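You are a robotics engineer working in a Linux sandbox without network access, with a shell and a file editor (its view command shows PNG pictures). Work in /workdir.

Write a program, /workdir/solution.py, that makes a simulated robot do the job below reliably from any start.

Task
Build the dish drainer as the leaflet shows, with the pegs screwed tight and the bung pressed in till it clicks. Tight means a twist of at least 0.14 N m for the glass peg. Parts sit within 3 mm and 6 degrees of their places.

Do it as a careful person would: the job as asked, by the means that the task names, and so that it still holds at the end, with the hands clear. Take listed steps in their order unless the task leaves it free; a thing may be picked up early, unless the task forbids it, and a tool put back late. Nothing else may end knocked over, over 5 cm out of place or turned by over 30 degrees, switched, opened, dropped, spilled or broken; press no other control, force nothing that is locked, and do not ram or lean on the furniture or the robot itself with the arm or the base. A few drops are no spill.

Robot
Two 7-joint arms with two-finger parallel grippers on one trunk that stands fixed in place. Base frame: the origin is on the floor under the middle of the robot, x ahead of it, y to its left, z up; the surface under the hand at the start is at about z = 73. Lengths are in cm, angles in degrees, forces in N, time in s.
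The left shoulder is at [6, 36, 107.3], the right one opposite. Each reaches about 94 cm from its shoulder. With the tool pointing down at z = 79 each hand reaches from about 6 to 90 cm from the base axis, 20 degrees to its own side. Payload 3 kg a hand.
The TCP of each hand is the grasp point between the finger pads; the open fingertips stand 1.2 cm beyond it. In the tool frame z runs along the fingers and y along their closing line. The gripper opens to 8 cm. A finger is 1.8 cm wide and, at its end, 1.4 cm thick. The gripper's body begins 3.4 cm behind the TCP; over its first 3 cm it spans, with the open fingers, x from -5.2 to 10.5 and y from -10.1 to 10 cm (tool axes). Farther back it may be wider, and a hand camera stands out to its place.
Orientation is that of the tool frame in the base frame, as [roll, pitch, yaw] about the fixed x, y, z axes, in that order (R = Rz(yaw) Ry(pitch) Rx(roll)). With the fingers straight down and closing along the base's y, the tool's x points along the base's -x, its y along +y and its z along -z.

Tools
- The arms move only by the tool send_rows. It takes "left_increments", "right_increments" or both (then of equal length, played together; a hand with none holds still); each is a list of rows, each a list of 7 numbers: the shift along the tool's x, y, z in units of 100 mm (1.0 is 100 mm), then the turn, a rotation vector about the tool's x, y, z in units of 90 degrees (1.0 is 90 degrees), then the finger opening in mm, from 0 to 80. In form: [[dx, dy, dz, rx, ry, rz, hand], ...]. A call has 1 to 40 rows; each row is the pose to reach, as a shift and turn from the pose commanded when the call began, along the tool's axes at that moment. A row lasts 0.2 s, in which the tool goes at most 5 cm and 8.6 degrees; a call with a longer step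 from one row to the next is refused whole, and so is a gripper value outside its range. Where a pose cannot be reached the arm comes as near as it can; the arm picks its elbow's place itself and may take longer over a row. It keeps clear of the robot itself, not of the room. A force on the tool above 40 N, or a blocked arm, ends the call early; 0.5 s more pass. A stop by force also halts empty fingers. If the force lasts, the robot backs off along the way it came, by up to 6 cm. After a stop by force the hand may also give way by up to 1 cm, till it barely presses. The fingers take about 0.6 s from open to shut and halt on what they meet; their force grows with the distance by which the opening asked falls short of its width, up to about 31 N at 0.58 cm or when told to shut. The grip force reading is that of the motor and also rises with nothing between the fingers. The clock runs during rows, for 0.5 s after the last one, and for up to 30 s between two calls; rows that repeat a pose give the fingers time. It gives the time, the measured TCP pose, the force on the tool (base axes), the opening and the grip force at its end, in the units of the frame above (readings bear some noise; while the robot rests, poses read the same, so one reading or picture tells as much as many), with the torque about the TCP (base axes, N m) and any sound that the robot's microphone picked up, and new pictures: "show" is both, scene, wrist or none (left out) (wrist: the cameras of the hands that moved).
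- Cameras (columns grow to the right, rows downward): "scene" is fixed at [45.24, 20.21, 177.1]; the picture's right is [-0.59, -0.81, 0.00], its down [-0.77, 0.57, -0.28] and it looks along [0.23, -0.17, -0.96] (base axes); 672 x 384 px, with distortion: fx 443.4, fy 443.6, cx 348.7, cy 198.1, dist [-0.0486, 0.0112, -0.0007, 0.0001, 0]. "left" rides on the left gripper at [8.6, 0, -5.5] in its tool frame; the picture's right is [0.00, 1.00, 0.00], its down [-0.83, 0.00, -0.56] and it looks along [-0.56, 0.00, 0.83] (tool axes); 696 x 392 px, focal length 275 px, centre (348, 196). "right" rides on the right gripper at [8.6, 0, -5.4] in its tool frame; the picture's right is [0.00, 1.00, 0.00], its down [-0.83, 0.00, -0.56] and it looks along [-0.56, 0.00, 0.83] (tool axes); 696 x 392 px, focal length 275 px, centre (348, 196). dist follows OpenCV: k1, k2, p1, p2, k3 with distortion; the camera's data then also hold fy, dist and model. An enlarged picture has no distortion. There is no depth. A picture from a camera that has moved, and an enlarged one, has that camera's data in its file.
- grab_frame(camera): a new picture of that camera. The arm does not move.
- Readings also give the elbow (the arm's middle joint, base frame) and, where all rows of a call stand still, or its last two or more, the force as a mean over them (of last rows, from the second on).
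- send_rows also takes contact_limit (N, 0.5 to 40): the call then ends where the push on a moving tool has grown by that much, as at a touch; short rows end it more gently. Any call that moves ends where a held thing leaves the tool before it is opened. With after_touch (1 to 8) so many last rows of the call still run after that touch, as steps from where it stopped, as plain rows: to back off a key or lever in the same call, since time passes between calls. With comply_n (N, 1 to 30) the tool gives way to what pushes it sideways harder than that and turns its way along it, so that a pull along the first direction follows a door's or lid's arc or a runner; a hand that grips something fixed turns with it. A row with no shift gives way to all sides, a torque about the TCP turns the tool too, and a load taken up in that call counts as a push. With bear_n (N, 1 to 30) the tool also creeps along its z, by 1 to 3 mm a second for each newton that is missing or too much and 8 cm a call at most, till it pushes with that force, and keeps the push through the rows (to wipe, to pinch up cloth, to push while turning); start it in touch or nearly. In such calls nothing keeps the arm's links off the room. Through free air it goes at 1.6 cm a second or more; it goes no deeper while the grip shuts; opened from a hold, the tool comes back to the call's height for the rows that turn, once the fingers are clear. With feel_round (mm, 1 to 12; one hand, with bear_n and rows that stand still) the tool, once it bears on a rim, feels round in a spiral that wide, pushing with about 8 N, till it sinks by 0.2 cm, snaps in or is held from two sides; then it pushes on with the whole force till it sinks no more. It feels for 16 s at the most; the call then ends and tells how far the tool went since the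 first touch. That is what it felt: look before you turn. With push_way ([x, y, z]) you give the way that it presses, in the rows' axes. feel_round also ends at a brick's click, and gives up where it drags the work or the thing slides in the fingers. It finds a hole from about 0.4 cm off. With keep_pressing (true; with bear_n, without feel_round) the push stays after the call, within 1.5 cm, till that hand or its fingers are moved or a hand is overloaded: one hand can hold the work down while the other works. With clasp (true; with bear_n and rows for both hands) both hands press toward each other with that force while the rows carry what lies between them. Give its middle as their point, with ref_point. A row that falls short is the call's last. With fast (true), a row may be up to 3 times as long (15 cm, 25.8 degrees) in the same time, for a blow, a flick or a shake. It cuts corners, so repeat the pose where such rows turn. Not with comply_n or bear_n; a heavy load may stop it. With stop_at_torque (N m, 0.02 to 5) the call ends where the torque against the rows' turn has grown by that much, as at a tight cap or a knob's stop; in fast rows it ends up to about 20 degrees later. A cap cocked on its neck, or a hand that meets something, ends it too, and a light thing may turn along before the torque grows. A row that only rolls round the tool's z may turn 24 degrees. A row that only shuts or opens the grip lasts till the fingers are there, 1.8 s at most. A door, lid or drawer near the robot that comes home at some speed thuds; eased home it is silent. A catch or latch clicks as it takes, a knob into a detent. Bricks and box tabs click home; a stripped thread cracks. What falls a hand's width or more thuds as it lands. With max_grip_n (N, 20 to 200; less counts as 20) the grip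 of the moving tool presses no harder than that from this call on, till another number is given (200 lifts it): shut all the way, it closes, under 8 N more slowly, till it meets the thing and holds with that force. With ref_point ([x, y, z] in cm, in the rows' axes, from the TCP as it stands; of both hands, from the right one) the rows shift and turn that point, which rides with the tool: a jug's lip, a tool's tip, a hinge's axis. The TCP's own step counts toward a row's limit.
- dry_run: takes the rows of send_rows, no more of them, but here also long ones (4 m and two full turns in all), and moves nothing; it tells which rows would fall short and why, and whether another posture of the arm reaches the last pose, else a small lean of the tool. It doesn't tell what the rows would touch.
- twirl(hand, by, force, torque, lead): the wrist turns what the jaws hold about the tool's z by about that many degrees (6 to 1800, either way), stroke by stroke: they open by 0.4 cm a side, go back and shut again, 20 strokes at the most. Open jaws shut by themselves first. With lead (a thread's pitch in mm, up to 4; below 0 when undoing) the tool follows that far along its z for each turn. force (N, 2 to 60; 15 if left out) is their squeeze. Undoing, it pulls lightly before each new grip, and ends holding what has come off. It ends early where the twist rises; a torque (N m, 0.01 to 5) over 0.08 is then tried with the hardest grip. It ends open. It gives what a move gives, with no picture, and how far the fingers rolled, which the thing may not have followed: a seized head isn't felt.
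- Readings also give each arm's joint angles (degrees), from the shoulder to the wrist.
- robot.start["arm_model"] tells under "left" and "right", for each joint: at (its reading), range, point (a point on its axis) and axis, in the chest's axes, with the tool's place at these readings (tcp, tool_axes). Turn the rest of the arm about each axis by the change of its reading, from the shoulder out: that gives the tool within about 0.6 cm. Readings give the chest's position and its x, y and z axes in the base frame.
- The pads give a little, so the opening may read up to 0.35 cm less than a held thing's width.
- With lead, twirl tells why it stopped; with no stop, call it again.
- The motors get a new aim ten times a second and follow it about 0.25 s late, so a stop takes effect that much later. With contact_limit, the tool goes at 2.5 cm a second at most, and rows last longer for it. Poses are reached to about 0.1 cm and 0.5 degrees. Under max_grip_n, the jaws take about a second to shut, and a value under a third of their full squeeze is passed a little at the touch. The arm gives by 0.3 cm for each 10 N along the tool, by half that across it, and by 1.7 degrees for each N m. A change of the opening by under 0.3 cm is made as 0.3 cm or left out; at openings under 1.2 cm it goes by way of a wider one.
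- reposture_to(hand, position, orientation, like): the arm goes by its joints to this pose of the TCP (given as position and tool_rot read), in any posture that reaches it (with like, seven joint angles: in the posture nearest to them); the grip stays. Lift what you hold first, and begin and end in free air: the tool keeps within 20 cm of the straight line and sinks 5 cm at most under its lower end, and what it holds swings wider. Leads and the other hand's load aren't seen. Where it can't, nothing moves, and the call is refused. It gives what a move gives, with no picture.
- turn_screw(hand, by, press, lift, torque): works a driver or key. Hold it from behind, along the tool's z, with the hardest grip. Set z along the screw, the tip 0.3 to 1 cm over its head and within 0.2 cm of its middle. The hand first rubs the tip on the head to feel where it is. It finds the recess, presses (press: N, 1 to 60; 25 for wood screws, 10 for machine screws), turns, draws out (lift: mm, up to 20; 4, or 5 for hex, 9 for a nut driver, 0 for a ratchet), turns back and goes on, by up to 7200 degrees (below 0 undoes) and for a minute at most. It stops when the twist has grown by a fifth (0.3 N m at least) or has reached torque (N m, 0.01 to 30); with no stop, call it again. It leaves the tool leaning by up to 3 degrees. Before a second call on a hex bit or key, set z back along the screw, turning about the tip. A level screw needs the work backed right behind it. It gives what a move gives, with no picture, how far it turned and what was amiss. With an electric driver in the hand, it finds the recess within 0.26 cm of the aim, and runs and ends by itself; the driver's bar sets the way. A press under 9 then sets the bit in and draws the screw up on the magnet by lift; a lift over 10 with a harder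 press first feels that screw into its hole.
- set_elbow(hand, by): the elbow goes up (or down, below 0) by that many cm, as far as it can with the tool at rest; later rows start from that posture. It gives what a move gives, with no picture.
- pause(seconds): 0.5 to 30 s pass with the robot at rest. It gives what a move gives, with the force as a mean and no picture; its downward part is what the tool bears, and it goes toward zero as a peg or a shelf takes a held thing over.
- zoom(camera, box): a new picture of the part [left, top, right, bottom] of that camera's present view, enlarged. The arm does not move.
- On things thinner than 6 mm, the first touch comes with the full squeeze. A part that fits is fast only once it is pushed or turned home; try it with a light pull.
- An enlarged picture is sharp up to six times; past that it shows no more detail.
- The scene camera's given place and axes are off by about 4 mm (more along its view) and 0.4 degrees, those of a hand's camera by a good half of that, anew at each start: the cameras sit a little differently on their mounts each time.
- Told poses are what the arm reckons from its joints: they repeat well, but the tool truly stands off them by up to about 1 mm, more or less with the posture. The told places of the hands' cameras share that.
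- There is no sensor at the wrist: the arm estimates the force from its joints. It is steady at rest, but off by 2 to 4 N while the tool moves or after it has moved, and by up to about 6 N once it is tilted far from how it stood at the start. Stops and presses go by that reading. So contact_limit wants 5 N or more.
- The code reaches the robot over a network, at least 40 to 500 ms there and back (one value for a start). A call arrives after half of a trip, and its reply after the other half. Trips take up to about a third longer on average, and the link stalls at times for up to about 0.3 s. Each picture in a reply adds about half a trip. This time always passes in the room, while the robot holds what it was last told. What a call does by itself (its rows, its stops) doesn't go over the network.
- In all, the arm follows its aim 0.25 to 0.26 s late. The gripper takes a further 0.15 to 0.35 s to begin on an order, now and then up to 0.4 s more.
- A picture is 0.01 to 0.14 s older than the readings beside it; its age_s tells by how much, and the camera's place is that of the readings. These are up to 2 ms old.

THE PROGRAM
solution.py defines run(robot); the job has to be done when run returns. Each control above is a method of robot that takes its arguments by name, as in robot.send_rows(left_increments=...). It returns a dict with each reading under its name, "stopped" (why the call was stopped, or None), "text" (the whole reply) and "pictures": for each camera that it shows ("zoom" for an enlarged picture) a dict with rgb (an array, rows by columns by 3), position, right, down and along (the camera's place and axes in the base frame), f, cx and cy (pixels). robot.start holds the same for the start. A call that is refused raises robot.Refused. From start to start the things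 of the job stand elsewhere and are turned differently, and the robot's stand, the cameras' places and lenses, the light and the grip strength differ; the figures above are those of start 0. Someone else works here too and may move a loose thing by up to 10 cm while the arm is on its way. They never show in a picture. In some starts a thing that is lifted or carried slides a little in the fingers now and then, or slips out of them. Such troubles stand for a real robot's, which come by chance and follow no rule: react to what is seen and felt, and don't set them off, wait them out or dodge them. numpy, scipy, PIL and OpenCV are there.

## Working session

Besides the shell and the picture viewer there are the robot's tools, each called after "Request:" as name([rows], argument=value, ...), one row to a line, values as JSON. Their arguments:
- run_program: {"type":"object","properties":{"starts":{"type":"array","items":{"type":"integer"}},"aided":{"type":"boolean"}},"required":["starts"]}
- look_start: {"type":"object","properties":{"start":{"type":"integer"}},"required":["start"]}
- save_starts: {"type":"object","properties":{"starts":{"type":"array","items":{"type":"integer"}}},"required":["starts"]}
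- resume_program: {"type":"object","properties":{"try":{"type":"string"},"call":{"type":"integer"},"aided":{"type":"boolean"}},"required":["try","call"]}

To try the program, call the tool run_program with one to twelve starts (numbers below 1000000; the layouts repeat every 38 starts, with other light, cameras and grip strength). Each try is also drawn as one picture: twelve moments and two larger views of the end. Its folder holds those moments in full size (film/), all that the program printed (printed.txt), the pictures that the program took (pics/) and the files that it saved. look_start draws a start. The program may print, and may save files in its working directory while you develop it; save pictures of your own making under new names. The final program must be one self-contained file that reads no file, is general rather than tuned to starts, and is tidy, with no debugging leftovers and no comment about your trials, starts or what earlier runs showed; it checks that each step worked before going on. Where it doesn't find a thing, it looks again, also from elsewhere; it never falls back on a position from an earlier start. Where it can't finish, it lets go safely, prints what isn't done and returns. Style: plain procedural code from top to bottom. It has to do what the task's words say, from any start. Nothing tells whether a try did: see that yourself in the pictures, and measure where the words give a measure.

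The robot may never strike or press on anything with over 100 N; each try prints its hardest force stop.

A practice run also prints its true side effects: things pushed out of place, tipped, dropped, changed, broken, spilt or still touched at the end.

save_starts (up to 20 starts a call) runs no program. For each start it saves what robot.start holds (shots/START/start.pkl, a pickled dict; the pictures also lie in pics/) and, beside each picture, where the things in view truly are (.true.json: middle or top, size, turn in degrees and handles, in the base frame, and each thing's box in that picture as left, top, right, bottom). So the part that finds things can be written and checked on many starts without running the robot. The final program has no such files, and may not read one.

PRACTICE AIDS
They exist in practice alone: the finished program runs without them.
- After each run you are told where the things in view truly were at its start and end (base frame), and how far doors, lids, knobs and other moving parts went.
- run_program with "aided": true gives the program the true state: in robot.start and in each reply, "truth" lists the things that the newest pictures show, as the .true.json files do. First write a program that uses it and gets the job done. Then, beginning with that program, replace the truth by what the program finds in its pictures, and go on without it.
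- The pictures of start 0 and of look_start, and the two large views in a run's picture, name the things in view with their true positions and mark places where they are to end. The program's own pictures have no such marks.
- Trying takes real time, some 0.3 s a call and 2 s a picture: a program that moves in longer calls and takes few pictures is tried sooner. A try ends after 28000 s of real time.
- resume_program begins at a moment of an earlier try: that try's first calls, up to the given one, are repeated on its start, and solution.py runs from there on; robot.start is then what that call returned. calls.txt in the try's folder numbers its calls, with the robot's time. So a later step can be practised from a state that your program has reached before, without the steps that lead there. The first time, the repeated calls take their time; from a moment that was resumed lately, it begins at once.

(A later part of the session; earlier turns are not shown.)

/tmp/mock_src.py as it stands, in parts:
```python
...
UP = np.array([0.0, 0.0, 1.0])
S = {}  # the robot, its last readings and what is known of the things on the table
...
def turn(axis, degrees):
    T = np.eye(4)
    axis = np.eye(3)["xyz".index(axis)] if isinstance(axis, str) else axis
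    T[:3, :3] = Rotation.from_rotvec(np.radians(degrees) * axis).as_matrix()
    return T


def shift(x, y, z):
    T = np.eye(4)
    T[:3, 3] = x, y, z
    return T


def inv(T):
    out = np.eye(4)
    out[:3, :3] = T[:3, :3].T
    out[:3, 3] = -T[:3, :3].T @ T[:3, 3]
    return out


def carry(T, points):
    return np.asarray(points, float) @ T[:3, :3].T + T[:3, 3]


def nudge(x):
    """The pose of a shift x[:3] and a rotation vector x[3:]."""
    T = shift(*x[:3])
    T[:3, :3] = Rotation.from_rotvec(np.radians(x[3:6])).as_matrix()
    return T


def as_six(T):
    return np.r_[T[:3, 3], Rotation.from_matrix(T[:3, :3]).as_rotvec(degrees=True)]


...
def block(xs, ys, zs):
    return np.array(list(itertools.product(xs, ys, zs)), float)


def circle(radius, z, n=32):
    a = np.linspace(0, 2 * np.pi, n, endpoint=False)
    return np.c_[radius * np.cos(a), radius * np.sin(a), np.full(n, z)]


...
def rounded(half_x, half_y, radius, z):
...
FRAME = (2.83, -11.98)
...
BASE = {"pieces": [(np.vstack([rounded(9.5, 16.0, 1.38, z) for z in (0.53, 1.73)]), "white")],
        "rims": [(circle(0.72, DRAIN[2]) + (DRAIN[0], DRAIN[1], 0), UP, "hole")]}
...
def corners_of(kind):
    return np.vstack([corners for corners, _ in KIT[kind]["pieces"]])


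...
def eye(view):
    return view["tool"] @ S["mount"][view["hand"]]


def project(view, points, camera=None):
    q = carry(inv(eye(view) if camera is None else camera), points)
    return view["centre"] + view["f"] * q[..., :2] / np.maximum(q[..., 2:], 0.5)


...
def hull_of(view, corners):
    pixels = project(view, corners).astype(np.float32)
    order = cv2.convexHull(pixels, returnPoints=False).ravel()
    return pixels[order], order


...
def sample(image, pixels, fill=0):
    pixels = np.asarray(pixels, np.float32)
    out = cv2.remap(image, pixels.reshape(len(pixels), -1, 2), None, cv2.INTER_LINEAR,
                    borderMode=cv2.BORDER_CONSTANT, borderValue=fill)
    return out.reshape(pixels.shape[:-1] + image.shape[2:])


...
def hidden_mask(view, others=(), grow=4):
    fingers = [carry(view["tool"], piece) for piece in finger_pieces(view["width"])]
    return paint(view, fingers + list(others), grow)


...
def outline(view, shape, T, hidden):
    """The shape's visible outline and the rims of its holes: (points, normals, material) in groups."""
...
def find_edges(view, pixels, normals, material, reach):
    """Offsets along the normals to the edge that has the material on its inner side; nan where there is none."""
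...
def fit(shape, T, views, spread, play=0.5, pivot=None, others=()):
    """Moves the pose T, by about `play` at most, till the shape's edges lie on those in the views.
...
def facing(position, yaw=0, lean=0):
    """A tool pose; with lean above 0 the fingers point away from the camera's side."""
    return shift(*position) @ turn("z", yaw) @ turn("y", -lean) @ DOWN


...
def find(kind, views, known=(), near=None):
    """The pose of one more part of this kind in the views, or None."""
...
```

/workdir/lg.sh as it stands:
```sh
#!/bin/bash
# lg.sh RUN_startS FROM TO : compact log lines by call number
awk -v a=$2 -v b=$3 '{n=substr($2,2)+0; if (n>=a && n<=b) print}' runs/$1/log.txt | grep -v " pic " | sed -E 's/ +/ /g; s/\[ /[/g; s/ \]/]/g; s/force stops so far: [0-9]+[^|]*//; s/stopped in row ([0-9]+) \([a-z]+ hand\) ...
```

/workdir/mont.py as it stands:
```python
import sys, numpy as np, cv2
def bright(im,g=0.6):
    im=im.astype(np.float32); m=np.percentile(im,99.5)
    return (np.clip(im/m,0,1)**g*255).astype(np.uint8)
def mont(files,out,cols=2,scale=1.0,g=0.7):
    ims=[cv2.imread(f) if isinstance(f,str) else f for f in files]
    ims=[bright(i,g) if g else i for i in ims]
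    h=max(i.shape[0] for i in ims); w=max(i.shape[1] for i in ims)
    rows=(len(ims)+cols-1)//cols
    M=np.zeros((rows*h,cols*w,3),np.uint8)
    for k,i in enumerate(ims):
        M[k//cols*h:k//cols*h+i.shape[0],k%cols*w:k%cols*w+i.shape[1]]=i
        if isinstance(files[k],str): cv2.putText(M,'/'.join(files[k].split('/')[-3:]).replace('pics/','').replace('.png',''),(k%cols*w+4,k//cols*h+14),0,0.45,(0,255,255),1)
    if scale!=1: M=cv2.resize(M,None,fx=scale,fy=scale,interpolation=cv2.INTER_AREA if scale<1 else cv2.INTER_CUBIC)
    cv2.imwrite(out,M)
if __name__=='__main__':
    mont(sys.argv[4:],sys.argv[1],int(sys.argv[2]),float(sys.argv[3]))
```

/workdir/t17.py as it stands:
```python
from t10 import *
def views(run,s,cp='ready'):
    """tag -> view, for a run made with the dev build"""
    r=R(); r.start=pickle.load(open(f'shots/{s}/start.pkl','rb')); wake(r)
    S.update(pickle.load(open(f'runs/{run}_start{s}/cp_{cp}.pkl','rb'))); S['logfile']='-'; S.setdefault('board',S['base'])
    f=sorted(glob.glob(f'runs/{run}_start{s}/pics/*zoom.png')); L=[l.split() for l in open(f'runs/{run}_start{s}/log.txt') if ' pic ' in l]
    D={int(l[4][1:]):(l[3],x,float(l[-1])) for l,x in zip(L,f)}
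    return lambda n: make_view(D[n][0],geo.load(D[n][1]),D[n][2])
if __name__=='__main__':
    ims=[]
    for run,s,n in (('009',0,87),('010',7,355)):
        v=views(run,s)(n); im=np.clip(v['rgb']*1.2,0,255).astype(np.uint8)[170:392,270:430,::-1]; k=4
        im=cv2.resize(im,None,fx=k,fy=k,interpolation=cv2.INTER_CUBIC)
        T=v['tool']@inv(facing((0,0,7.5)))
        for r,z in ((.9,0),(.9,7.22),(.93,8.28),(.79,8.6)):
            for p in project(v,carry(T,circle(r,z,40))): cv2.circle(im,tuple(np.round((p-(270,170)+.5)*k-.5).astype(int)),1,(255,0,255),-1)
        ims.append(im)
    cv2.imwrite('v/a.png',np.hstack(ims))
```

View /tmp/m.png

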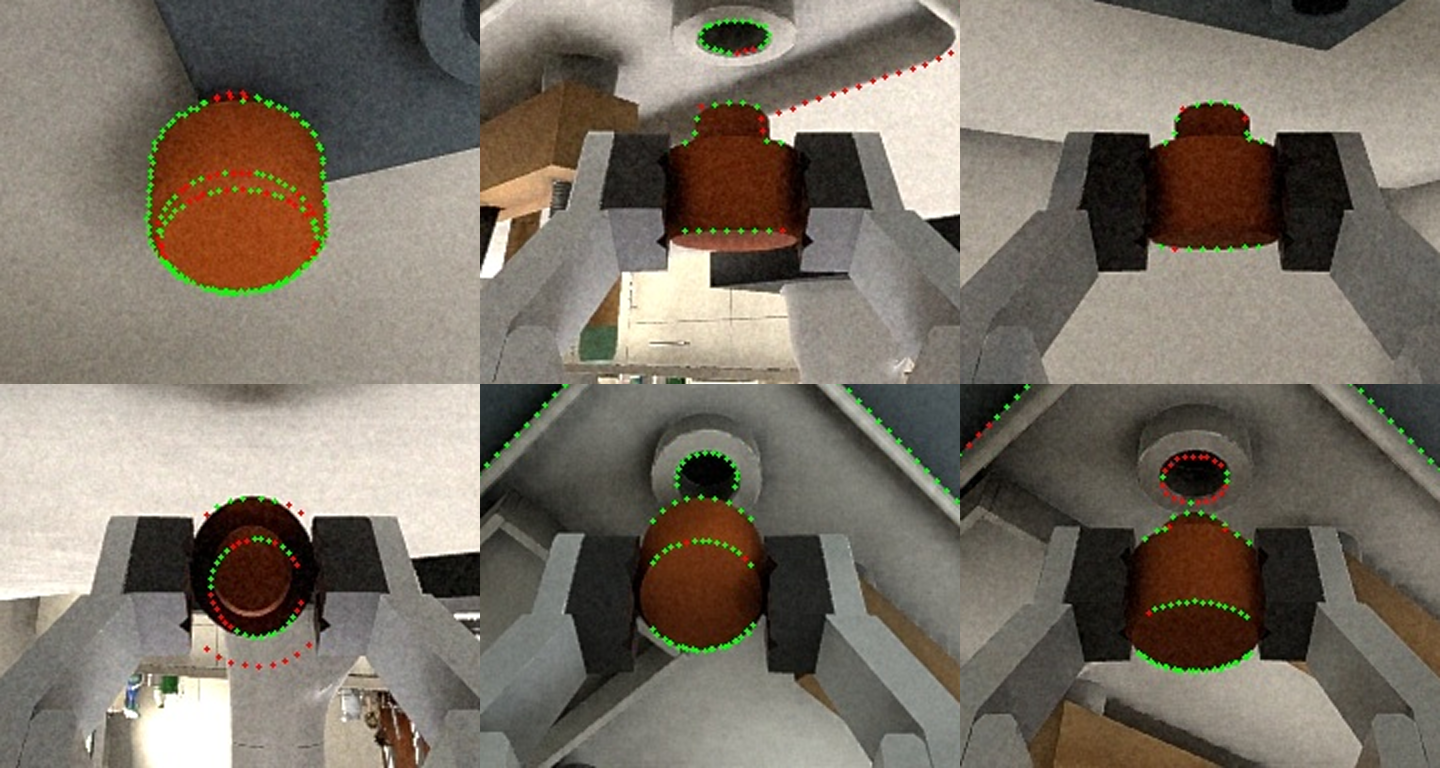

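```bash
cd /workdir && cat > t20.py <<'E'
from t17 import *
def crop(v,pts,size=460,pad=12):
    p=project(v,pts); c=(p.min(0)+p.max(0))/2; h=np.ptp(p,axis=0).max()/2+pad
    k=size/(2*h); M=np.float32([[k,0,size/2-k*c[0]],[0,k,size/2-k*c[1]]])
    im=np.clip(v['rgb']*200/S['white'][v['hand']][1],0,255).astype(np.uint8)[:,:,::-1]
    im=cv2.warpAffine(np.ascontiguousarray(im),M,(size,size),flags=cv2.INTER_CUBIC)
    return im,(lambda P:(project(v,P)-c)*k+size/2)
def dots(im,P,col=(255,0,255)):
    for p in P: cv2.circle(im,tuple(np.round(p).astype(int)),1,col,-1)
def grid(ims,n,out='/tmp/m.png'):
    ims=list(ims)
    while len(ims)%n: ims.append(0*ims[0])
    cv2.imwrite(out,np.vstack([np.hstack(ims[i:i+n]) for i in range(0,len(ims),n)]))
if __name__=='__main__':
    ims=[]
    for s,ns,c in ((13,(180,182,184,199,201,203),None),):
        V=views('011',s)
        print([l.split()[1] for l in open(f'runs/011_start{s}/log.txt') if ' pic ' in l and 170<int(l.split()[1][1:])<245])
        for n in ns:
            v=V(n); c=np.array([81.6,-38.3,74.1]) if n<190 else np.array([45.28,-3.87,74.1])
            im,f=crop(v,c+block((-1.2,1.2),(-1.2,1.2),(-1.1,1.1))); ims.append(im)
    grid(ims,3)
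E
python3 t20.py
```

```text
['#177', '#180', '#182', '#184', '#186', '#193', '#199', '#201', '#203', '#206', '#213', '#220', '#222', '#224', '#227', '#234', '#243']
```

View /tmp/m.png

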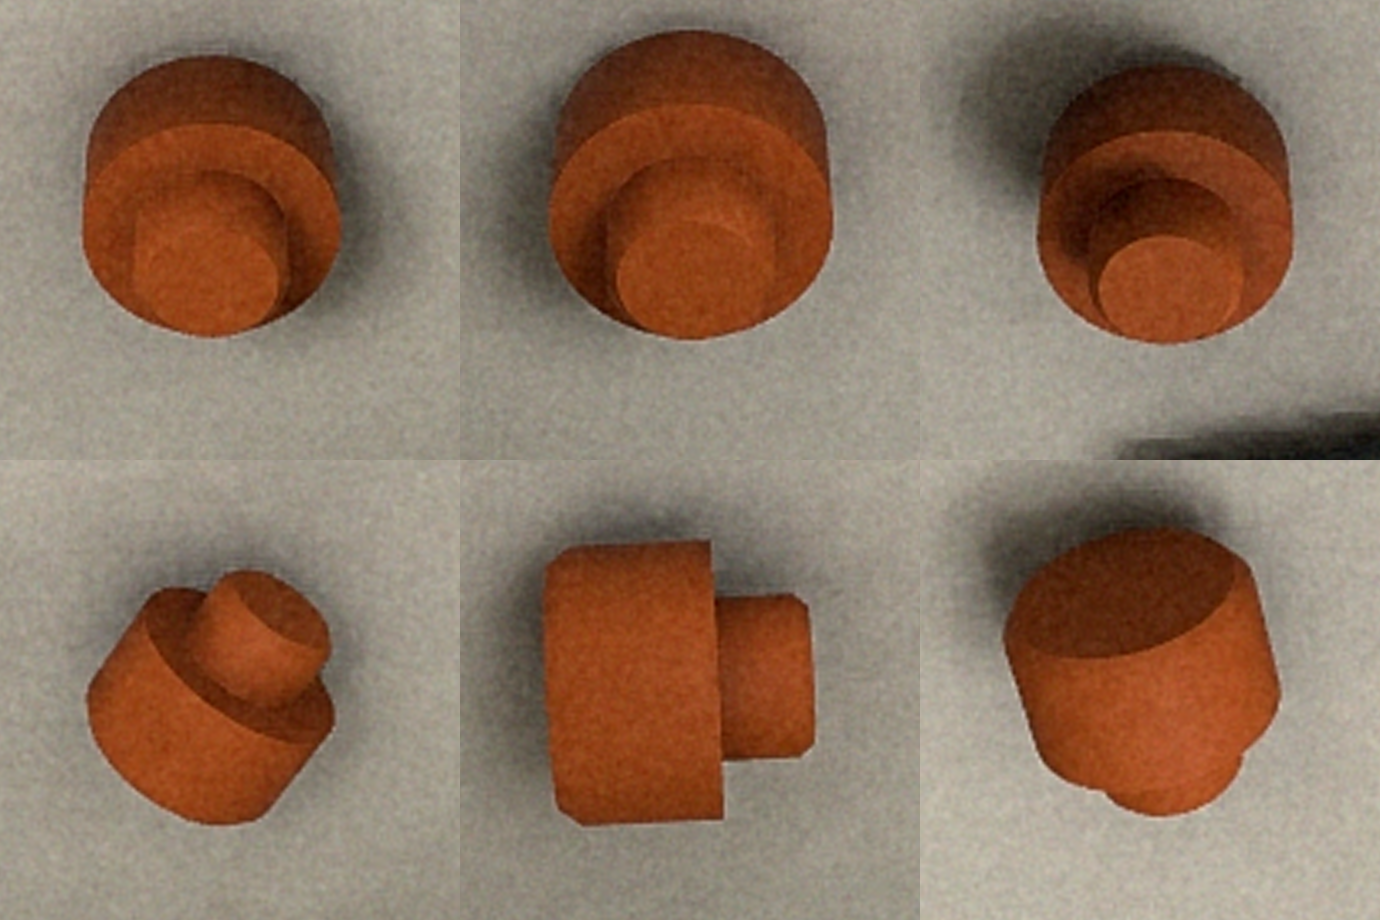

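```bash
cd /workdir && cat > t21.py <<'E'
from t20 import *
ims=[]
V=views('011',0)
P=[p for p in S['parts'] if p['kind']=='holder'][0]; print(as_six(P['pose']))
T=shift(61.3,32.1,74)@turn('z',61)
for n,TT in ((170,T),(32,T),(34,T)):
    try: v=V(n)
    except KeyError: print('no',n); continue
    im,f=crop(v,carry(TT,corners_of('holder')),680); dots(im,f(carry(TT,corners_of('holder')))); ims.append(im)
v=V(189); TT=v['tool']@inv(facing((0,0,8.4))); im,f=crop(v,carry(TT,corners_of('holder')*(1,1,1))[corners_of('holder')[:,0]<0],680); dots(im,f(carry(TT,corners_of('holder')))); ims.append(im)
grid(ims,2)
print([l.split()[1] for l in open(f'runs/011_start0/log.txt') if ' pic ' in l][:22])
E
python3 t21.py
```

```text
[  61.23   32.22   73.97    0.      0.   -119.06]
no 32
no 34
['#3', '#5', '#7', '#8', '#9', '#11', '#13', '#16', '#18', '#20', '#23', '#25', '#26', '#27', '#29', '#31', '#33', '#35', '#37', '#40', '#46', '#57']
```

View /tmp/m.png

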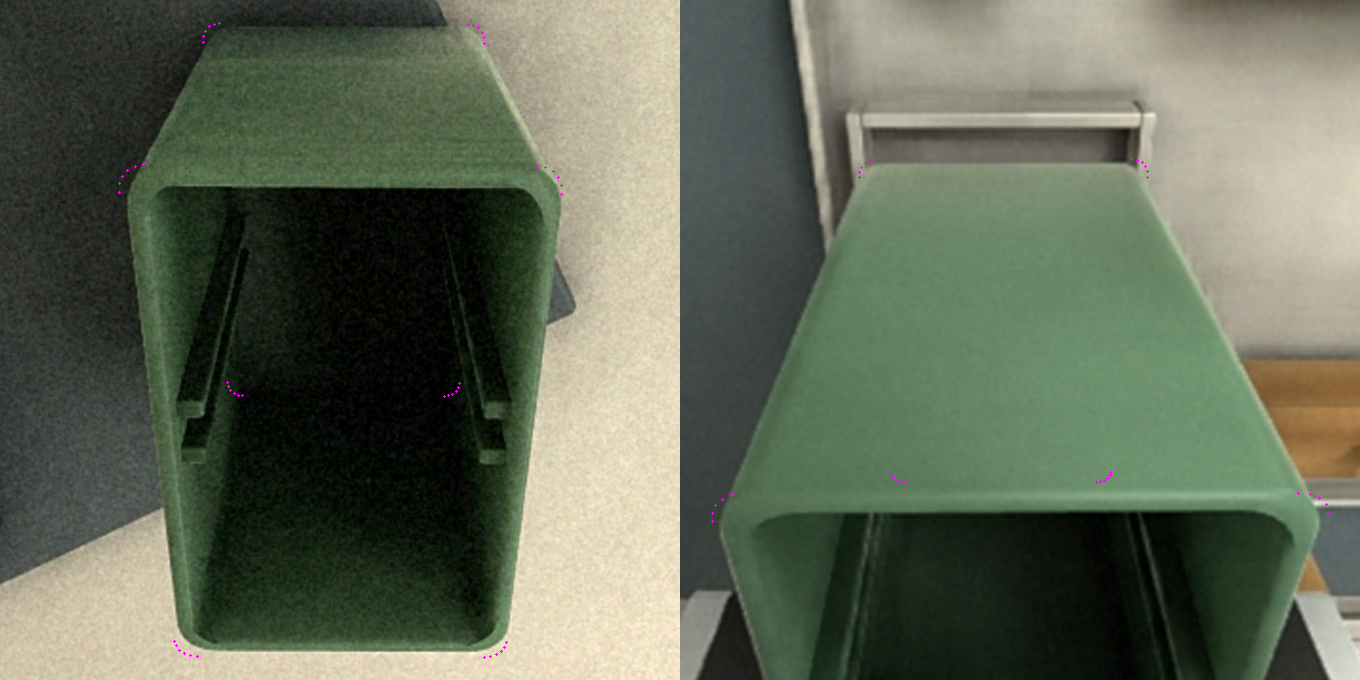

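```bash
cd /workdir && cat > t22.py <<'E'
from t20 import *
import sys
from scipy.optimize import least_squares
def segd(P,poly):
    a=poly; b=np.roll(poly,-1,0); d=b-a; t=np.clip(((P[:,None]-a)*d).sum(-1)/((d*d).sum(-1)+1e-9),0,1); r=P[:,None]-(a+t[...,None]*d)
    n=np.linalg.norm(r,axis=-1); k=n.argmin(1); i=np.arange(len(P)); s=np.sign(np.sum(r[i,k]*(P-poly.mean(0)),1)); return n[i,k]*s
def holder(p):
    hx,hy,r,h,ix,iy,ir,c,cz=p
    return {"rims": [(rounded(ix,iy,ir,h), UP, "hole")],"pieces":[(np.vstack([rounded(hx-c,hy-c,r-c,0),rounded(hx,hy,r,cz),rounded(hx,hy,r,h)]),"green")]}
data=[]
for s in (0,12,5,13):
    V=views('011',s); L=open(f'runs/011_start{s}/log.txt').read().split('\n'); k=0
    P0=[p for p in S['parts'] if p['kind']=='holder'][0]['pose']; mounts=dict(S['mount']); whites=dict(S['white'])
    cnt={'take':0,'hand':0}
    for l in L:
        w=l.split()
        if 'take holder' in l and cnt['take']<3:
            cnt['take']+=1; v=V(int(w[1][1:])); g=find('holder',[v])
            if g is not None: data.append((s,int(w[1][1:]),v,g,mounts,whites))
        if 'in hand holder' in l and cnt['hand']<2:
            cnt['hand']+=1; v=V(int(w[1][1:])); g,q=fit(holder([4.2,2.8,.7,9,3.95,2.55,.5,0,.2]),v['tool']@inv(facing((0,0,8.4))),[v],(.3,.05,.3,.5,1,.5),.4,v['tool'])
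            if q>.5: data.append((s,int(w[1][1:]),v,g,mounts,whites))
p=np.array([4.2,2.8,.7,9,3.95,2.55,.5,0.05,.2]); xs=np.zeros((len(data),6))
for it,reach in enumerate((8,5,3,3)):
    E=[]
    for (s,n,v,T,m,w),x in zip(data,xs):
        S['mount']=m; S['white']=w; TT=T@nudge(x); sh=holder(p); e={}
        for pts,nn,mat in outline(v,sh,TT,hidden_mask(v)):
            px=project(v,carry(TT,pts)); o=find_edges(v,px,nn,mat,reach); e[mat]=(px+o[:,None]*nn)[np.isfinite(o)]
        E.append(e)
    def res(z):
        sh=holder(z[:9]); R=[(z[:9]-[4.2,2.8,.7,9,3.95,2.55,.5,0.05,.2])/np.array([.003,.003,.3,.003,.1,.1,.3,.1,.1])]
        for (s,n,v,T,m,w),x,e in zip(data,z[9:].reshape(-1,6),E):
            S['mount']=m; TT=T@nudge(x)
            if 'green' in e: R.append(segd(e['green'],hull_of(v,carry(TT,sh['pieces'][0][0]))[0].astype(float) if 0 else project(v,carry(TT,sh['pieces'][0][0]))[hull_of(v,carry(TT,sh['pieces'][0][0]))[1]]))
            if 'hole' in e: R.append(segd(e['hole'],project(v,carry(TT,sh['rims'][0][0]))))
            R.append(x/np.array([.3,.3,.2,1,1,2]))
        return np.concatenate(R)
    o=least_squares(res,np.r_[p,xs.ravel()],loss='cauchy',f_scale=1,max_nfev=8,diff_step=None); p=o.x[:9]; xs=o.x[9:].reshape(-1,6); print(p,np.median(abs(o.fun)),np.mean(abs(o.fun)<1.2))
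for (s,n,v,T,m,w),x in zip(data,xs): print(s,n,as_six(T@nudge(x)), as_six(inv(v['tool'])@T@nudge(x)@facing((0,0,8.4))))
E
time python3 t22.py | grep -v find
```

```text
[ 4.14  2.8   0.64  9.02  3.92  2.53  0.33 -0.    0.19] 0.3168997827440054 0.7700166805671392
[4.18 2.82 0.65 8.92 3.96 2.55 0.37 0.06 0.13] 0.30845668939405513 0.841246290801187
[ 4.13  2.8   0.64  9.03  3.9   2.53  0.36  0.05 -0.08] 0.28434598204613803 0.894579598804951
[ 4.14  2.8   0.64  9.    3.91  2.53  0.36  0.05 -0.14] 0.2882902875919776 0.8969424844986102
0 170 [  61.38   32.12   73.88    0.57   -0.7  -119.1 ] [  0.08  -0.04   8.12   0.23  -0.87 179.99]
0 176 [51.23 -1.41 74.92 -0.43  1.18  0.34] [ 0.02  0.06  0.03  0.22  0.89 -0.26]
0 183 [51.31 -1.42 72.92  0.28 -0.44 -0.27] [ 0.27 -0.05  8.05 -0.35 -0.59  0.1 ]
0 189 [ 74.44 -12.96  77.48  -0.92  -1.84  -0.54] [ 0.14 -0.01 -0.22  0.77 -1.66  0.08]
0 233 [ 52.14  -1.4   81.8    3.06 176.76  -3.54] [ -1.41  -0.37  15.95  -2.9  176.78   3.81]
12 436 [ 71.29  42.14  73.89  -0.63   0.02 -17.96] [ 0.49 -0.1   7.86  0.56  7.39  0.24]
12 442 [75.65 -3.33 77.07 -0.04 -0.07 -0.32] [-0.13 -0.05 -0.13  0.1   7.26  0.7 ]
12 455 [75.16 -3.29 77.41 -0.19  0.41 -0.8 ] [-0.13 -0.06 -0.14  0.18  7.42  0.84]
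12 484 [ 71.08  42.31  73.89  -0.59   0.05 -18.24] [ 0.77 -0.01  7.99  0.55  7.56  0.34]
12 533 [ 71.34  42.21  73.88  -0.63  -0.   -18.24] [ 0.37 -0.1   8.05  0.94  7.67 -0.05]
5 186 [  62.6    32.49   73.9    -4.8    -8.7  -114.32] [ -1.14   0.31   8.01  -3.38   1.57 179.73]
5 192 [46.15 -6.55 75.12  0.21  1.5  -0.32] [ 0.23 -0.01  0.06 -0.56  1.9   0.43]
5 199 [46.55 -6.56 72.96  0.13 -0.62 -0.59] [ 0.1  -0.01  8.27 -0.23 -0.5   0.64]
5 205 [ 70.16 -19.3   77.44  -1.21  -1.35  -0.77] [ 0.04 -0.05 -0.17  1.08 -1.02  1.02]
5 250 [46.76 -6.61 72.97  0.09 -0.38  0.05] [-0.21 -0.06  8.13 -0.41 -0.24 -0.62]
13 246 [ 54.79  34.56  73.87  -0.15  -0.45 -15.4 ] [-0.11 -0.05  7.97  0.25 -0.31  0.18]
13 252 [68.54 -8.31 77.42 -0.68 -0.63 -2.29] [ 0.07 -0.05 -0.3   0.68 -0.49  0.94]
13 265 [68.45 -8.02 77.52  0.95 -0.25 -0.54] [ 0.12  0.   -0.45 -0.04 -1.45 -0.35]
13 295 [ 54.45  34.67  73.87   0.01  -0.48 -15.32] [ 0.35 -0.04  7.98 -0.03 -0.44  0.01]
13 342 [ 54.09  34.74  73.85   0.03  -0.53 -15.13] [ 0.33 -0.05  7.95  0.07 -0.86 -0.35]
real	2m5.330s
user	1m29.119s
sys	0m1.374s
```

```bash
cd /workdir && for s in 0 5 13 12; do echo == $s; grep -E "divider" runs/011_start$s/log.txt | sed -E 's/ +/ /g; s/\[ /[/g; s/ \]/]/g' | cut -c1-150 | head -12;  grep -E "insert holder" runs/011_start$s/log.txt | awk '{printf "%s ", $6}'; echo; done; ./lg.sh 011_start13 250 264 170
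```

```text
== 0
19.9 #20 find divider 0.70
56.1 #37 find divider 0.70
968.8 #390 find divider 0.70
976.3 #396 find divider 0.70
986.1 #403 find divider 0.70
993.6 #408 find divider 0.70
1000.9 #415 find divider 1.10 [65.15 21.81 79.27] [-0.19 -0.08 0.98] yaw -85.3
1010.2 #422 find divider 1.14 [64.16 21.39 79.04] [0.02 0. 1.] yaw 90.1
1010.2 #422 leg divider right 9.0 True [64.25 21.33 83.83 14.87 1.11 -0. 89.94] [74.17 -12.87 85.08 15. -0.13 0. 89.5]
1017.5 #425 take divider right q0.86 [-0.16 0.12 0.18 0.01 1.35 -0.17] [63.94 21.23 74.03]
1026.7 #431 in hand divider q0.92 [0.31 -0. 0.29 0.23 -1.98 -0.48]
1036.7 #434 insert divider short -0.39 of 8.7
1.29 0.91 0.88 0.87 0.89 0.87 0.83 0.82 0.92 0.82 0.79 0.77 0.88 0.82 0.79 0.78 0.91 0.87 0.77 0.75 0.90 0.91 0.87 0.82 0.88 0.90 0.87 0.81 0.87 0.82 0.82 0.79 0.90 0.90 0.90 0.85 0.92 0.91 0.88 0.90 0.88 0.90 0.88 0.88 0.87 0.83 0.75 0.72 
== 5
20.1 #20 find divider 0.70
56.7 #40 find divider 0.96 [59.22 16.23 79.26] [0. 0. 1.] yaw -89.6
974.0 #394 leg divider right 4.8 True [59.22 16.23 84.06 -0. 0. 0. 90.37] [69.77 -18.91 85.21 0. -0. 0. 90.32]
976.6 #396 take divider right q0.94 [-0.76 0.01 -0.05 -1.17 5.17 -0.36] [59.23 16.99 74.01]
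976.6 #396 leg divider right 5.0 True [59.43 16.09 83.97 5.17 1.19 -0. 90.01] [69.77 -18.91 85.21 0. -0. 0. 90.32]
978.0 #398 take divider right q0.99 [-0.38 -0.03 -0.04 -0.03 2.4 0.17] [59.2 17.37 74.01]
987.0 #404 in hand divider q0.93 [-0.17 0.01 -0.12 0.23 0.58 0.05]
996.3 #406 insert divider short 0.32 of 8.7
1000.7 #411 in place divider q0.50 [3.16 -11.76 1.15 0.68 -1.51 -89.12] apart 0.44
1000.7 #411 STEP 13 divider True
1.45 0.85 0.84 0.83 1.44 0.81 0.79 0.76 0.89 0.74 0.72 0.71 0.93 0.68 0.54 0.43 0.79 0.82 0.78 0.77 0.92 0.79 0.67 0.62 0.73 0.70 0.64 0.62 1.06 0.79 0.77 0.76 0.90 0.84 0.84 0.83 0.74 0.71 0.73 0.73 0.82 0.80 0.83 0.80 1.14 1.06 1.06 0.82 
== 13
19.1 #21 find divider 0.70
54.0 #38 find divider 0.70
1067.3 #442 find divider 0.70
1075.6 #449 find divider 1.28 [59.72 27.67 78.93] [-0.04 -0.1 0.99] yaw -93.3
1084.0 #455 find divider 1.11 [59.2 26.3 79.05] [0.02 -0. 1.] yaw 90.1
1084.0 #455 leg divider left 4.9 True [59.27 26.3 83.85 0.04 0.93 -0. -89.91] [68.65 -8.05 85.05 0. -0. 0. -91.08]
1089.6 #458 take divider left q0.81 [0.3 0.06 0.08 0.32 -1. 0.01] [59.05 26.61 73.93]
1099.3 #465 in hand divider q0.98 [-0.1 0. -0.09 0.15 -1.7 -0.03]
1108.6 #467 insert divider short -0.39 of 8.7
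1113.0 #472 in place divider q0.29 [3.31 -12.09 1.12 1.43 -0.26 -91.02] apart 0.54
1113.0 #472 STEP 13 divider True
0.85 0.85 0.81 0.83 1.28 0.86 0.88 0.89 0.99 0.99 0.97 0.98 1.06 0.81 0.79 0.78 0.93 0.77 0.82 0.80 0.85 0.85 0.85 0.86 0.98 0.84 0.83 0.81 0.82 0.75 0.74 0.72 0.82 0.83 0.80 0.79 0.85 0.81 0.79 0.78 1.09 0.82 0.80 0.78 0.88 0.93 0.91 0.91 
== 12
26.0 #20 find divider 0.70
70.4 #37 find divider 1.02 [69.11 31.35 79.03] [0.04 -0.01 1.] yaw 90.5
1588.7 #624 leg divider left 7.4 True [69.32 31.34 83.82 -6.94 2.38 0. -89.34] [75.46 -2.97 85.12 -7.5 -0.07 0. -89.49]
1591.7 #626 take divider left q0.88 [0.23 -0.12 0.16 -1.14 0.57 -0.6] [69.02 31.63 73.99]
1603.0 #632 in hand divider q0.93 [-0.14 0. 0.07 0.12 -1.78 -0.]
1613.5 #634 insert divider short -0.37 of 8.7
1619.7 #639 in place divider q0.29 [2.58 -12.16 1.14 -0.38 -1.19 -89.76] apart 0.36
1619.7 #639 STEP 13 divider True
0.80 0.80 0.78 0.79 0.76 0.75 0.76 0.75 0.82 0.82 0.80 0.80 0.88 0.79 0.78 0.79 0.85 0.81 0.84 0.83 0.81 0.82 0.79 0.81 0.82 0.82 0.79 0.79 0.81 0.80 0.83 0.80 0.79 0.76 0.77 0.75 0.86 0.79 0.77 0.78 0.81 0.81 0.79 0.77 0.78 0.80 0.79 0.80 
642.8 #250 l 4 [54.74 34.63 85.18] y-15 t0 e [0.01 0.05 0.05] [0 0 0.1] F [-0.2 -0.2 -1.2] w 5.57 
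647.1 #251 l 19 [68.58 -8.13 85.53] y-1 t0 e [-0.07 0 0.02] [0 0.1 -0] F [-0.6 -1.6 0.2] w 5.57 
647.1 #252 in hand holder q0.65 [-0.13 0 -0.06 0.66 -1.35 0.4]
647.1 #252 base q0.98 [0 -0.06 0 0 0 0.05] [-0.39 0.33 0.13 0 0 -1.26]
648.2 #253 l 2 [68.56 -8.26 84.24] y-1 t1 e [0.02 -0.07 -0.01] [0 0.1 -0.2] F [-0.5 -1.9 1.2] w 5.57 
649.1 #254 l 1 [68.57 -8.13 84.27] y-1 t1 e [0.03 0.06 0.02] [-0.1 0 0.2] F [-0.4 -2.3 0.3] w 5.57 
649.9 #255 l 1 [68.51 -8.29 84.35] y-1 t1 e [-0.03 -0.1 0.1] [-0.1 0 -0.2] F [-0.9 -1.6 0.5] w 5.57 
651.9 #256 l 12 [68.58 -8.22 83.85] y-1 t2 e [0.07 0.07 1.15] [-0.3 0.4 -0.1] F [-0.2 -1.8 2.] w 5.57 contact=7 TOUCH 8
651.9 #256 insert holder short 0.85 of 0.95
658.5 #257 l 30 [68.51 -8.19 83.84] y-1 t1 e [-0.05 0.02 -0.01] [0 -0.3 0.3] F [0.1 -0.3 5.4] w 5.57 bear_n=6 
659.2 #258 l 1 [68.51 -8.21 83.85] y-1 t1 e [0 -0.02 -0.13] [0.1 0 -0] F [-1. -0.6 2.6] w 5.57 
659.2 #258 insert holder short 0.85 of 0.95
665.8 #259 l 30 [68.5 -8.23 83.8] y-1 t2 e [-0.02 -0.03 -0.05] [-0.2 0.4 -0.3] F [0.7 0.8 4.8] w 5.57 bear_n=6 
666.5 #260 l 1 [68.5 -8.23 83.81] y-1 t2 e [0 0 -0.1] [0 -0.1 -0] F [0.8 0.5 3.5] w 5.57 
666.5 #260 insert holder short 0.81 of 0.95
673.1 #261 l 30 [68.55 -8.22 83.82] y-1 t1 e [0.03 -0.01 0.01] [0.1 -0.3 0.2] F [-0.4 -0.4 6.1] w 5.57 bear_n=6 
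673.9 #262 l 1 [68.54 -8.22 83.83] y-1 t1 e [-0.01 0 -0.15] [0 0 -0] F [0.3 -1. 2.2] w 5.57 
673.9 #262 insert holder short 0.83 of 0.95
675.0 #263 l 3 [68.54 -8.14 85.4] y-1 t1 e [0 0.05 -0.05] [0.2 0.1 -0.1] F [0.3 -0.8 -2.] w 5.57 
676.8 #264 l 6 [68.55 -8.15 85.46] y-1 t1 e [0.01 0.04 0.01] [0.2 0.1 -0.1] F [0.6 -1.1 -2.] w 5.57 
```

```bash
cd /workdir && cat > t23.py <<'E'
from t20 import *
ims=[]
for s,n in ((0,167),(0,126),(0,5),(13,243),(5,183),(5,3)):
    V=views('011',s); v=V(n)
    B,q=fit(BASE,S['base'],[v],(1,1,.02,0,0,2),1.0); B,q=fit(BASE,B,[v],(1,1,.02,0,0,2),.4); print(q,as_six(B))
    pts=block((-4.65,4.65),(-3.25,3.25),(.7,1.75))+(*FRAME,0)
    im,f=crop(v,carry(B,pts),460,6)
    for hx,hy,z,c in ((4.35,2.95,1.6,(255,0,255)),):
        dots(im,f(carry(B,rounded(hx,hy,.01,z)+(*FRAME,0))),c)
    dots(im,f(carry(B,rounded(4.65,3.25,.01,1.6)+(*FRAME,0))),(0,0,255))
    ims.append(im)
grid(ims,3)
E
python3 t23.py
```

```text
0.8 [71.55 -0.81 74.03 -0.   -0.   -0.41]
0.8661417322834646 [71.6  -0.99 73.92 -0.   -0.   -0.36]
1.0 [71.49 -1.38 74.02  0.   -0.   -0.02]
0.7028985507246377 [66.12  3.93 73.77  0.    0.   -1.27]
0.8468468468468469 [67.07 -6.95 74.09 -0.   -0.    0.54]
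1.0 [66.58 -6.38 74.08  0.    0.    0.02]
```

View /tmp/m.png

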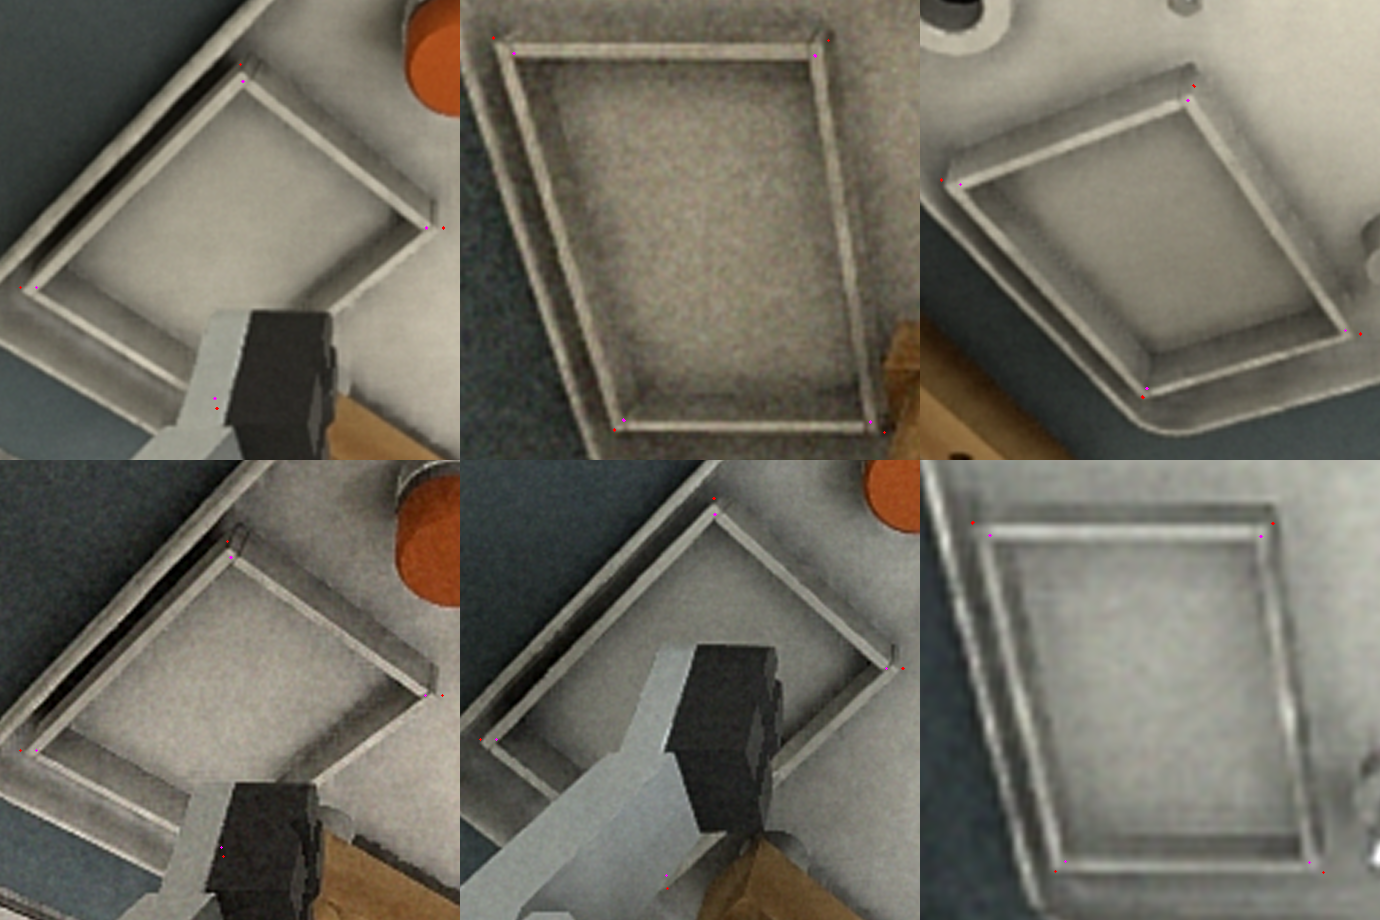

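```bash
cd /workdir && cat > t24.py <<'E'
from t20 import *
ims=[]; prof=[]
for s,n in ((0,5),(0,7),(0,11),(0,126),(13,5),(13,11),(5,5),(5,7),(5,11),(12,5),(12,7),(12,11)):
    V=views('011',s); v=V(n)
    B,q=fit(BASE,S['base'],[v],(1,1,.002,0,0,2),1.0); B,q=fit(BASE,B,[v],(1,1,.002,0,0,2),.4)
    k=40; X,Y=np.meshgrid(np.arange(-5.5,5.5,1/k),np.arange(-4,4,1/k),indexing='ij')
    P=np.stack([X+FRAME[0],Y+FRAME[1],0*X+1.6],-1)
    im=sample(v['rgb'],project(v,carry(B,P)))*200/S['white'][v['hand']][1]
    g=im.mean(2); px=g[:,int(2*k):int(6*k)].mean(1); py=g[int(2*k):int(9*k)].mean(0)
    out=[]
    for p,off,cs in ((px,5.5,(-4.4,4.4)),(py,4,(-3,3))):
        d=np.gradient(cv2.GaussianBlur(p[:,None],(1,0),0.01,sigmaY=1.5).ravel())
        for c in cs:
            a,b=int((c+off-.45)*k),int((c+off+.45)*k); m=a+np.argmax(p[a+8:b-8])+8
            out+=[(m-12+np.argmax(d[m-12:m]))/k-off,(m+np.argmin(d[m:m+12]))/k-off]
    print(s,n,np.array(out),'eye',carry(inv(B),eye(v)[:3,3])-(*FRAME,1.6))
    ims.append(np.clip((im-60)*1.6,0,255).astype(np.uint8)[::-1,::-1,::-1])
grid(ims,4)
E
python3 t24.py
```

```text
0 5 [-4.47 -4.17  4.47  4.78 -3.3  -3.    2.83  3.1 ] eye [-18.14  11.36  18.81]
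0 7 [-4.47 -4.2   4.4   4.75 -3.3  -3.    2.83  3.1 ] eye [-17.94   8.14  22.64]
0 11 [-4.53 -4.25  4.4   4.7  -3.23 -2.88  2.92  3.2 ] eye [-13.42  -1.43  23.87]
0 126 [-4.55 -4.28  4.35  4.6  -3.27 -2.98  2.85  3.1 ] eye [-10.9    9.15  21.94]Traceback (most recent call last):
  File "/workdir/t24.py", line 4, in <module>
    V=views('011',s); v=V(n)
                        ~^^^
  File "/workdir/t17.py", line 8, in <lambda>
    return lambda n: make_view(D[n][0],geo.load(D[n][1]),D[n][2])
                               ~^^^
KeyError: 5
```

View /tmp/m.png

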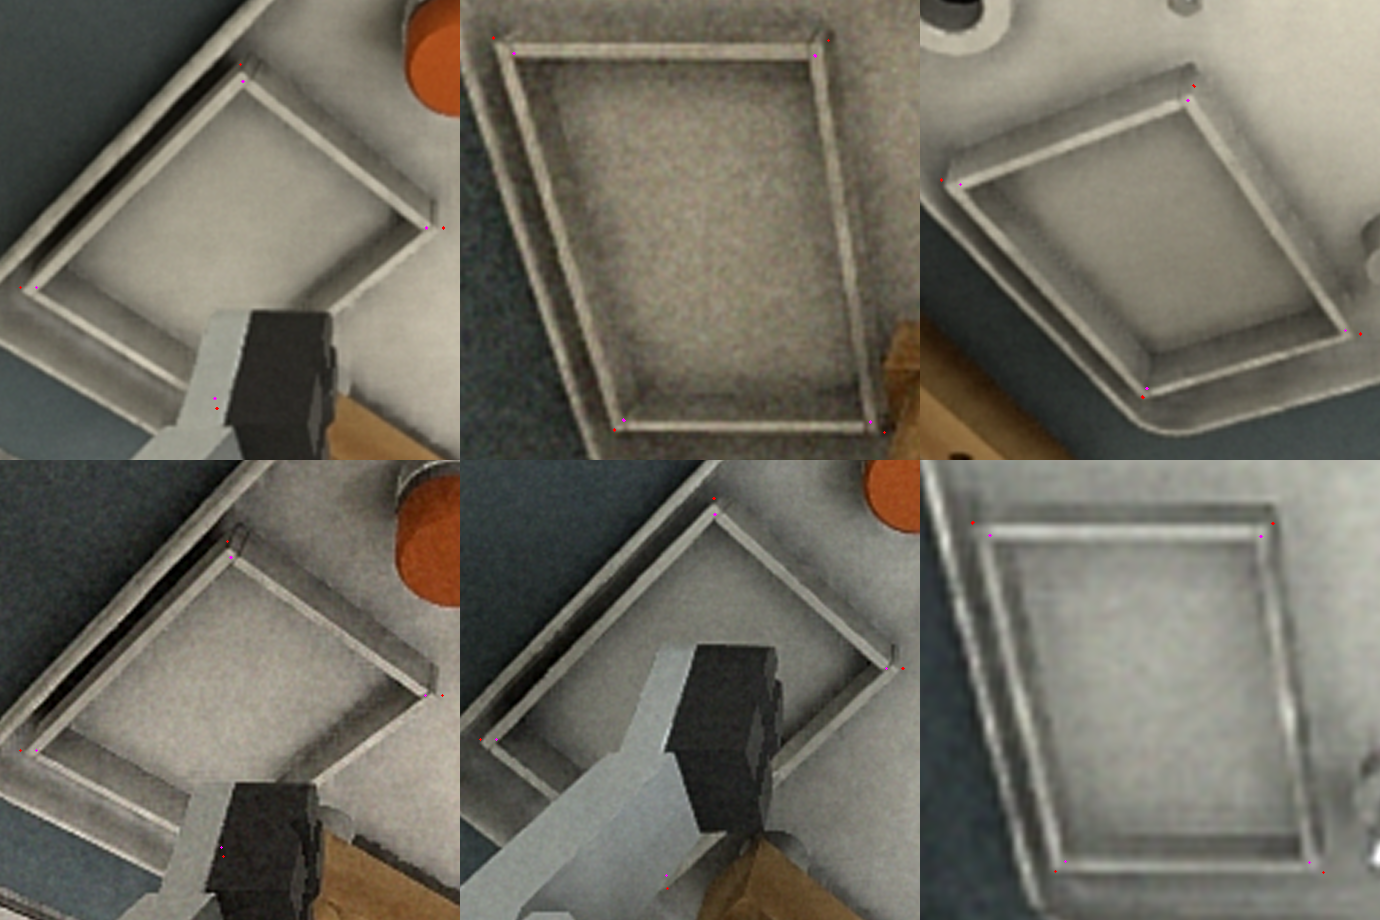

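```bash
cd /workdir && python3 - <<'E'
t=open('t24.py').read()
t=t.replace("for s,n in ((0,5),(0,7),(0,11),(0,126),(13,5),(13,11),(5,5),(5,7),(5,11),(12,5),(12,7),(12,11)):\n","""def nums(s):
    L=[l.split() for l in open(f'runs/011_start{s}/log.txt') if ' pic ' in l]; a=[int(l[1][1:]) for l in L if l[5]=='f357']
    L=[l.split() for l in open(f'runs/011_start{s}/log.txt') if 'in place' in l and ('bung' in l or 'hoop' in l)]
    return [(s,n) for n in a[:3]+[int(l[1][1:]) for l in L]]
A=[]
for s,n in sum([nums(s) for s in (0,5,13)],[]):
""").replace("    ims.append(","    A.append(np.r_[out,carry(inv(B),eye(v)[:3,3])-(*FRAME,1.6)]); ims.append(").replace("grid(ims,4)","""
A=np.array(A)
for j in range(8):
    e=A[:,8+(j>3)]/A[:,10]; print(j,np.median(A[:,j]),np.polyfit(e,A[:,j],1))
""")
open('t24.py','w').write(t)
E
python3 t24.py
```

```text
0 126 [-4.55 -4.28  4.35  4.6  -3.27 -2.98  2.85  3.1 ] eye [-10.9    9.15  21.94]
0 143 [-4.53 -4.28  4.32  4.57 -3.35 -3.05  2.78  3.03] eye [-10.97  21.9   21.9 ]
0 167 [-4.5  -4.2   4.5   4.8  -3.15 -2.85  3.03  3.28] eye [-13.37  -5.45  15.59]
5 141 [-4.58 -4.28  4.43  4.68 -3.3  -3.    2.88  3.1 ] eye [-11.37   8.9   22.08]
5 158 [-4.53 -4.25  4.43  4.68 -3.4  -3.1   2.75  3.03] eye [-11.5   21.68  22.27]
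5 183 [-4.5  -4.22  4.47  4.78 -3.2  -2.9   2.97  3.25] eye [-12.05  -3.23  17.67]
13 144 [-4.55 -4.3   4.4   4.7  -3.27 -3.    2.88  3.12] eye [-11.2    8.9   22.56]
13 177 [-4.55 -4.28  4.38  4.62 -3.38 -3.1   2.78  3.03] eye [-12.44  22.13  22.8 ]
13 243 [-4.53 -4.25  4.38  4.65 -3.15 -2.88  2.95  3.2 ] eye [-14.98  -6.41  14.53]
0 -4.525 [-0.07 -4.58]
1 -4.275 [-0.1  -4.32]
2 4.4 [-0.1   4.34]
3 4.675000000000001 [-0.16  4.58]
4 -3.275 [-0.16 -3.22]
5 -3.0 [-0.16 -2.93]
6 2.875 [-0.16  2.93]
7 3.0999999999999996 [-0.16  3.18]
```

```bash
cd /workdir && ls runs/ | head -30; ls runs/001_start0/pics runs/002_start0/pics 2>/dev/null | head -40; ls v | head -40
```

```text
002_start0
003_start0
004_start0
005_start0
006_start0
006_start13
006_start16
006_start3
006_start4
006_start6
006_start7
006_start8
007_start0
007_start10
007_start12
007_start13
007_start15
007_start18
007_start19
007_start2
007_start3
007_start5
007_start6
007_start8
008_start0
008_start2
008_start3
008_start7
009_start0
009_start2
runs/002_start0/pics:
000_left.json
000_left.png
000_right.json
000_right.png
000_scene.json
000_scene.png
001_zoom.json
001_zoom.png
002_zoom.json
002_zoom.png
003_zoom.json
003_zoom.png
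004_zoom.json
004_zoom.png
005_zoom.json
005_zoom.png
006_zoom.json
006_zoom.png
007_zoom.json
007_zoom.png
008_zoom.json
008_zoom.png
a.png
b.png
cor003.npy
mounts.pkl
```

```bash
cd /workdir && python3 mont.py /tmp/m.png 4 0.5 runs/002_start0/pics/00[1-8]_zoom.png
```

```text
(no output)
```

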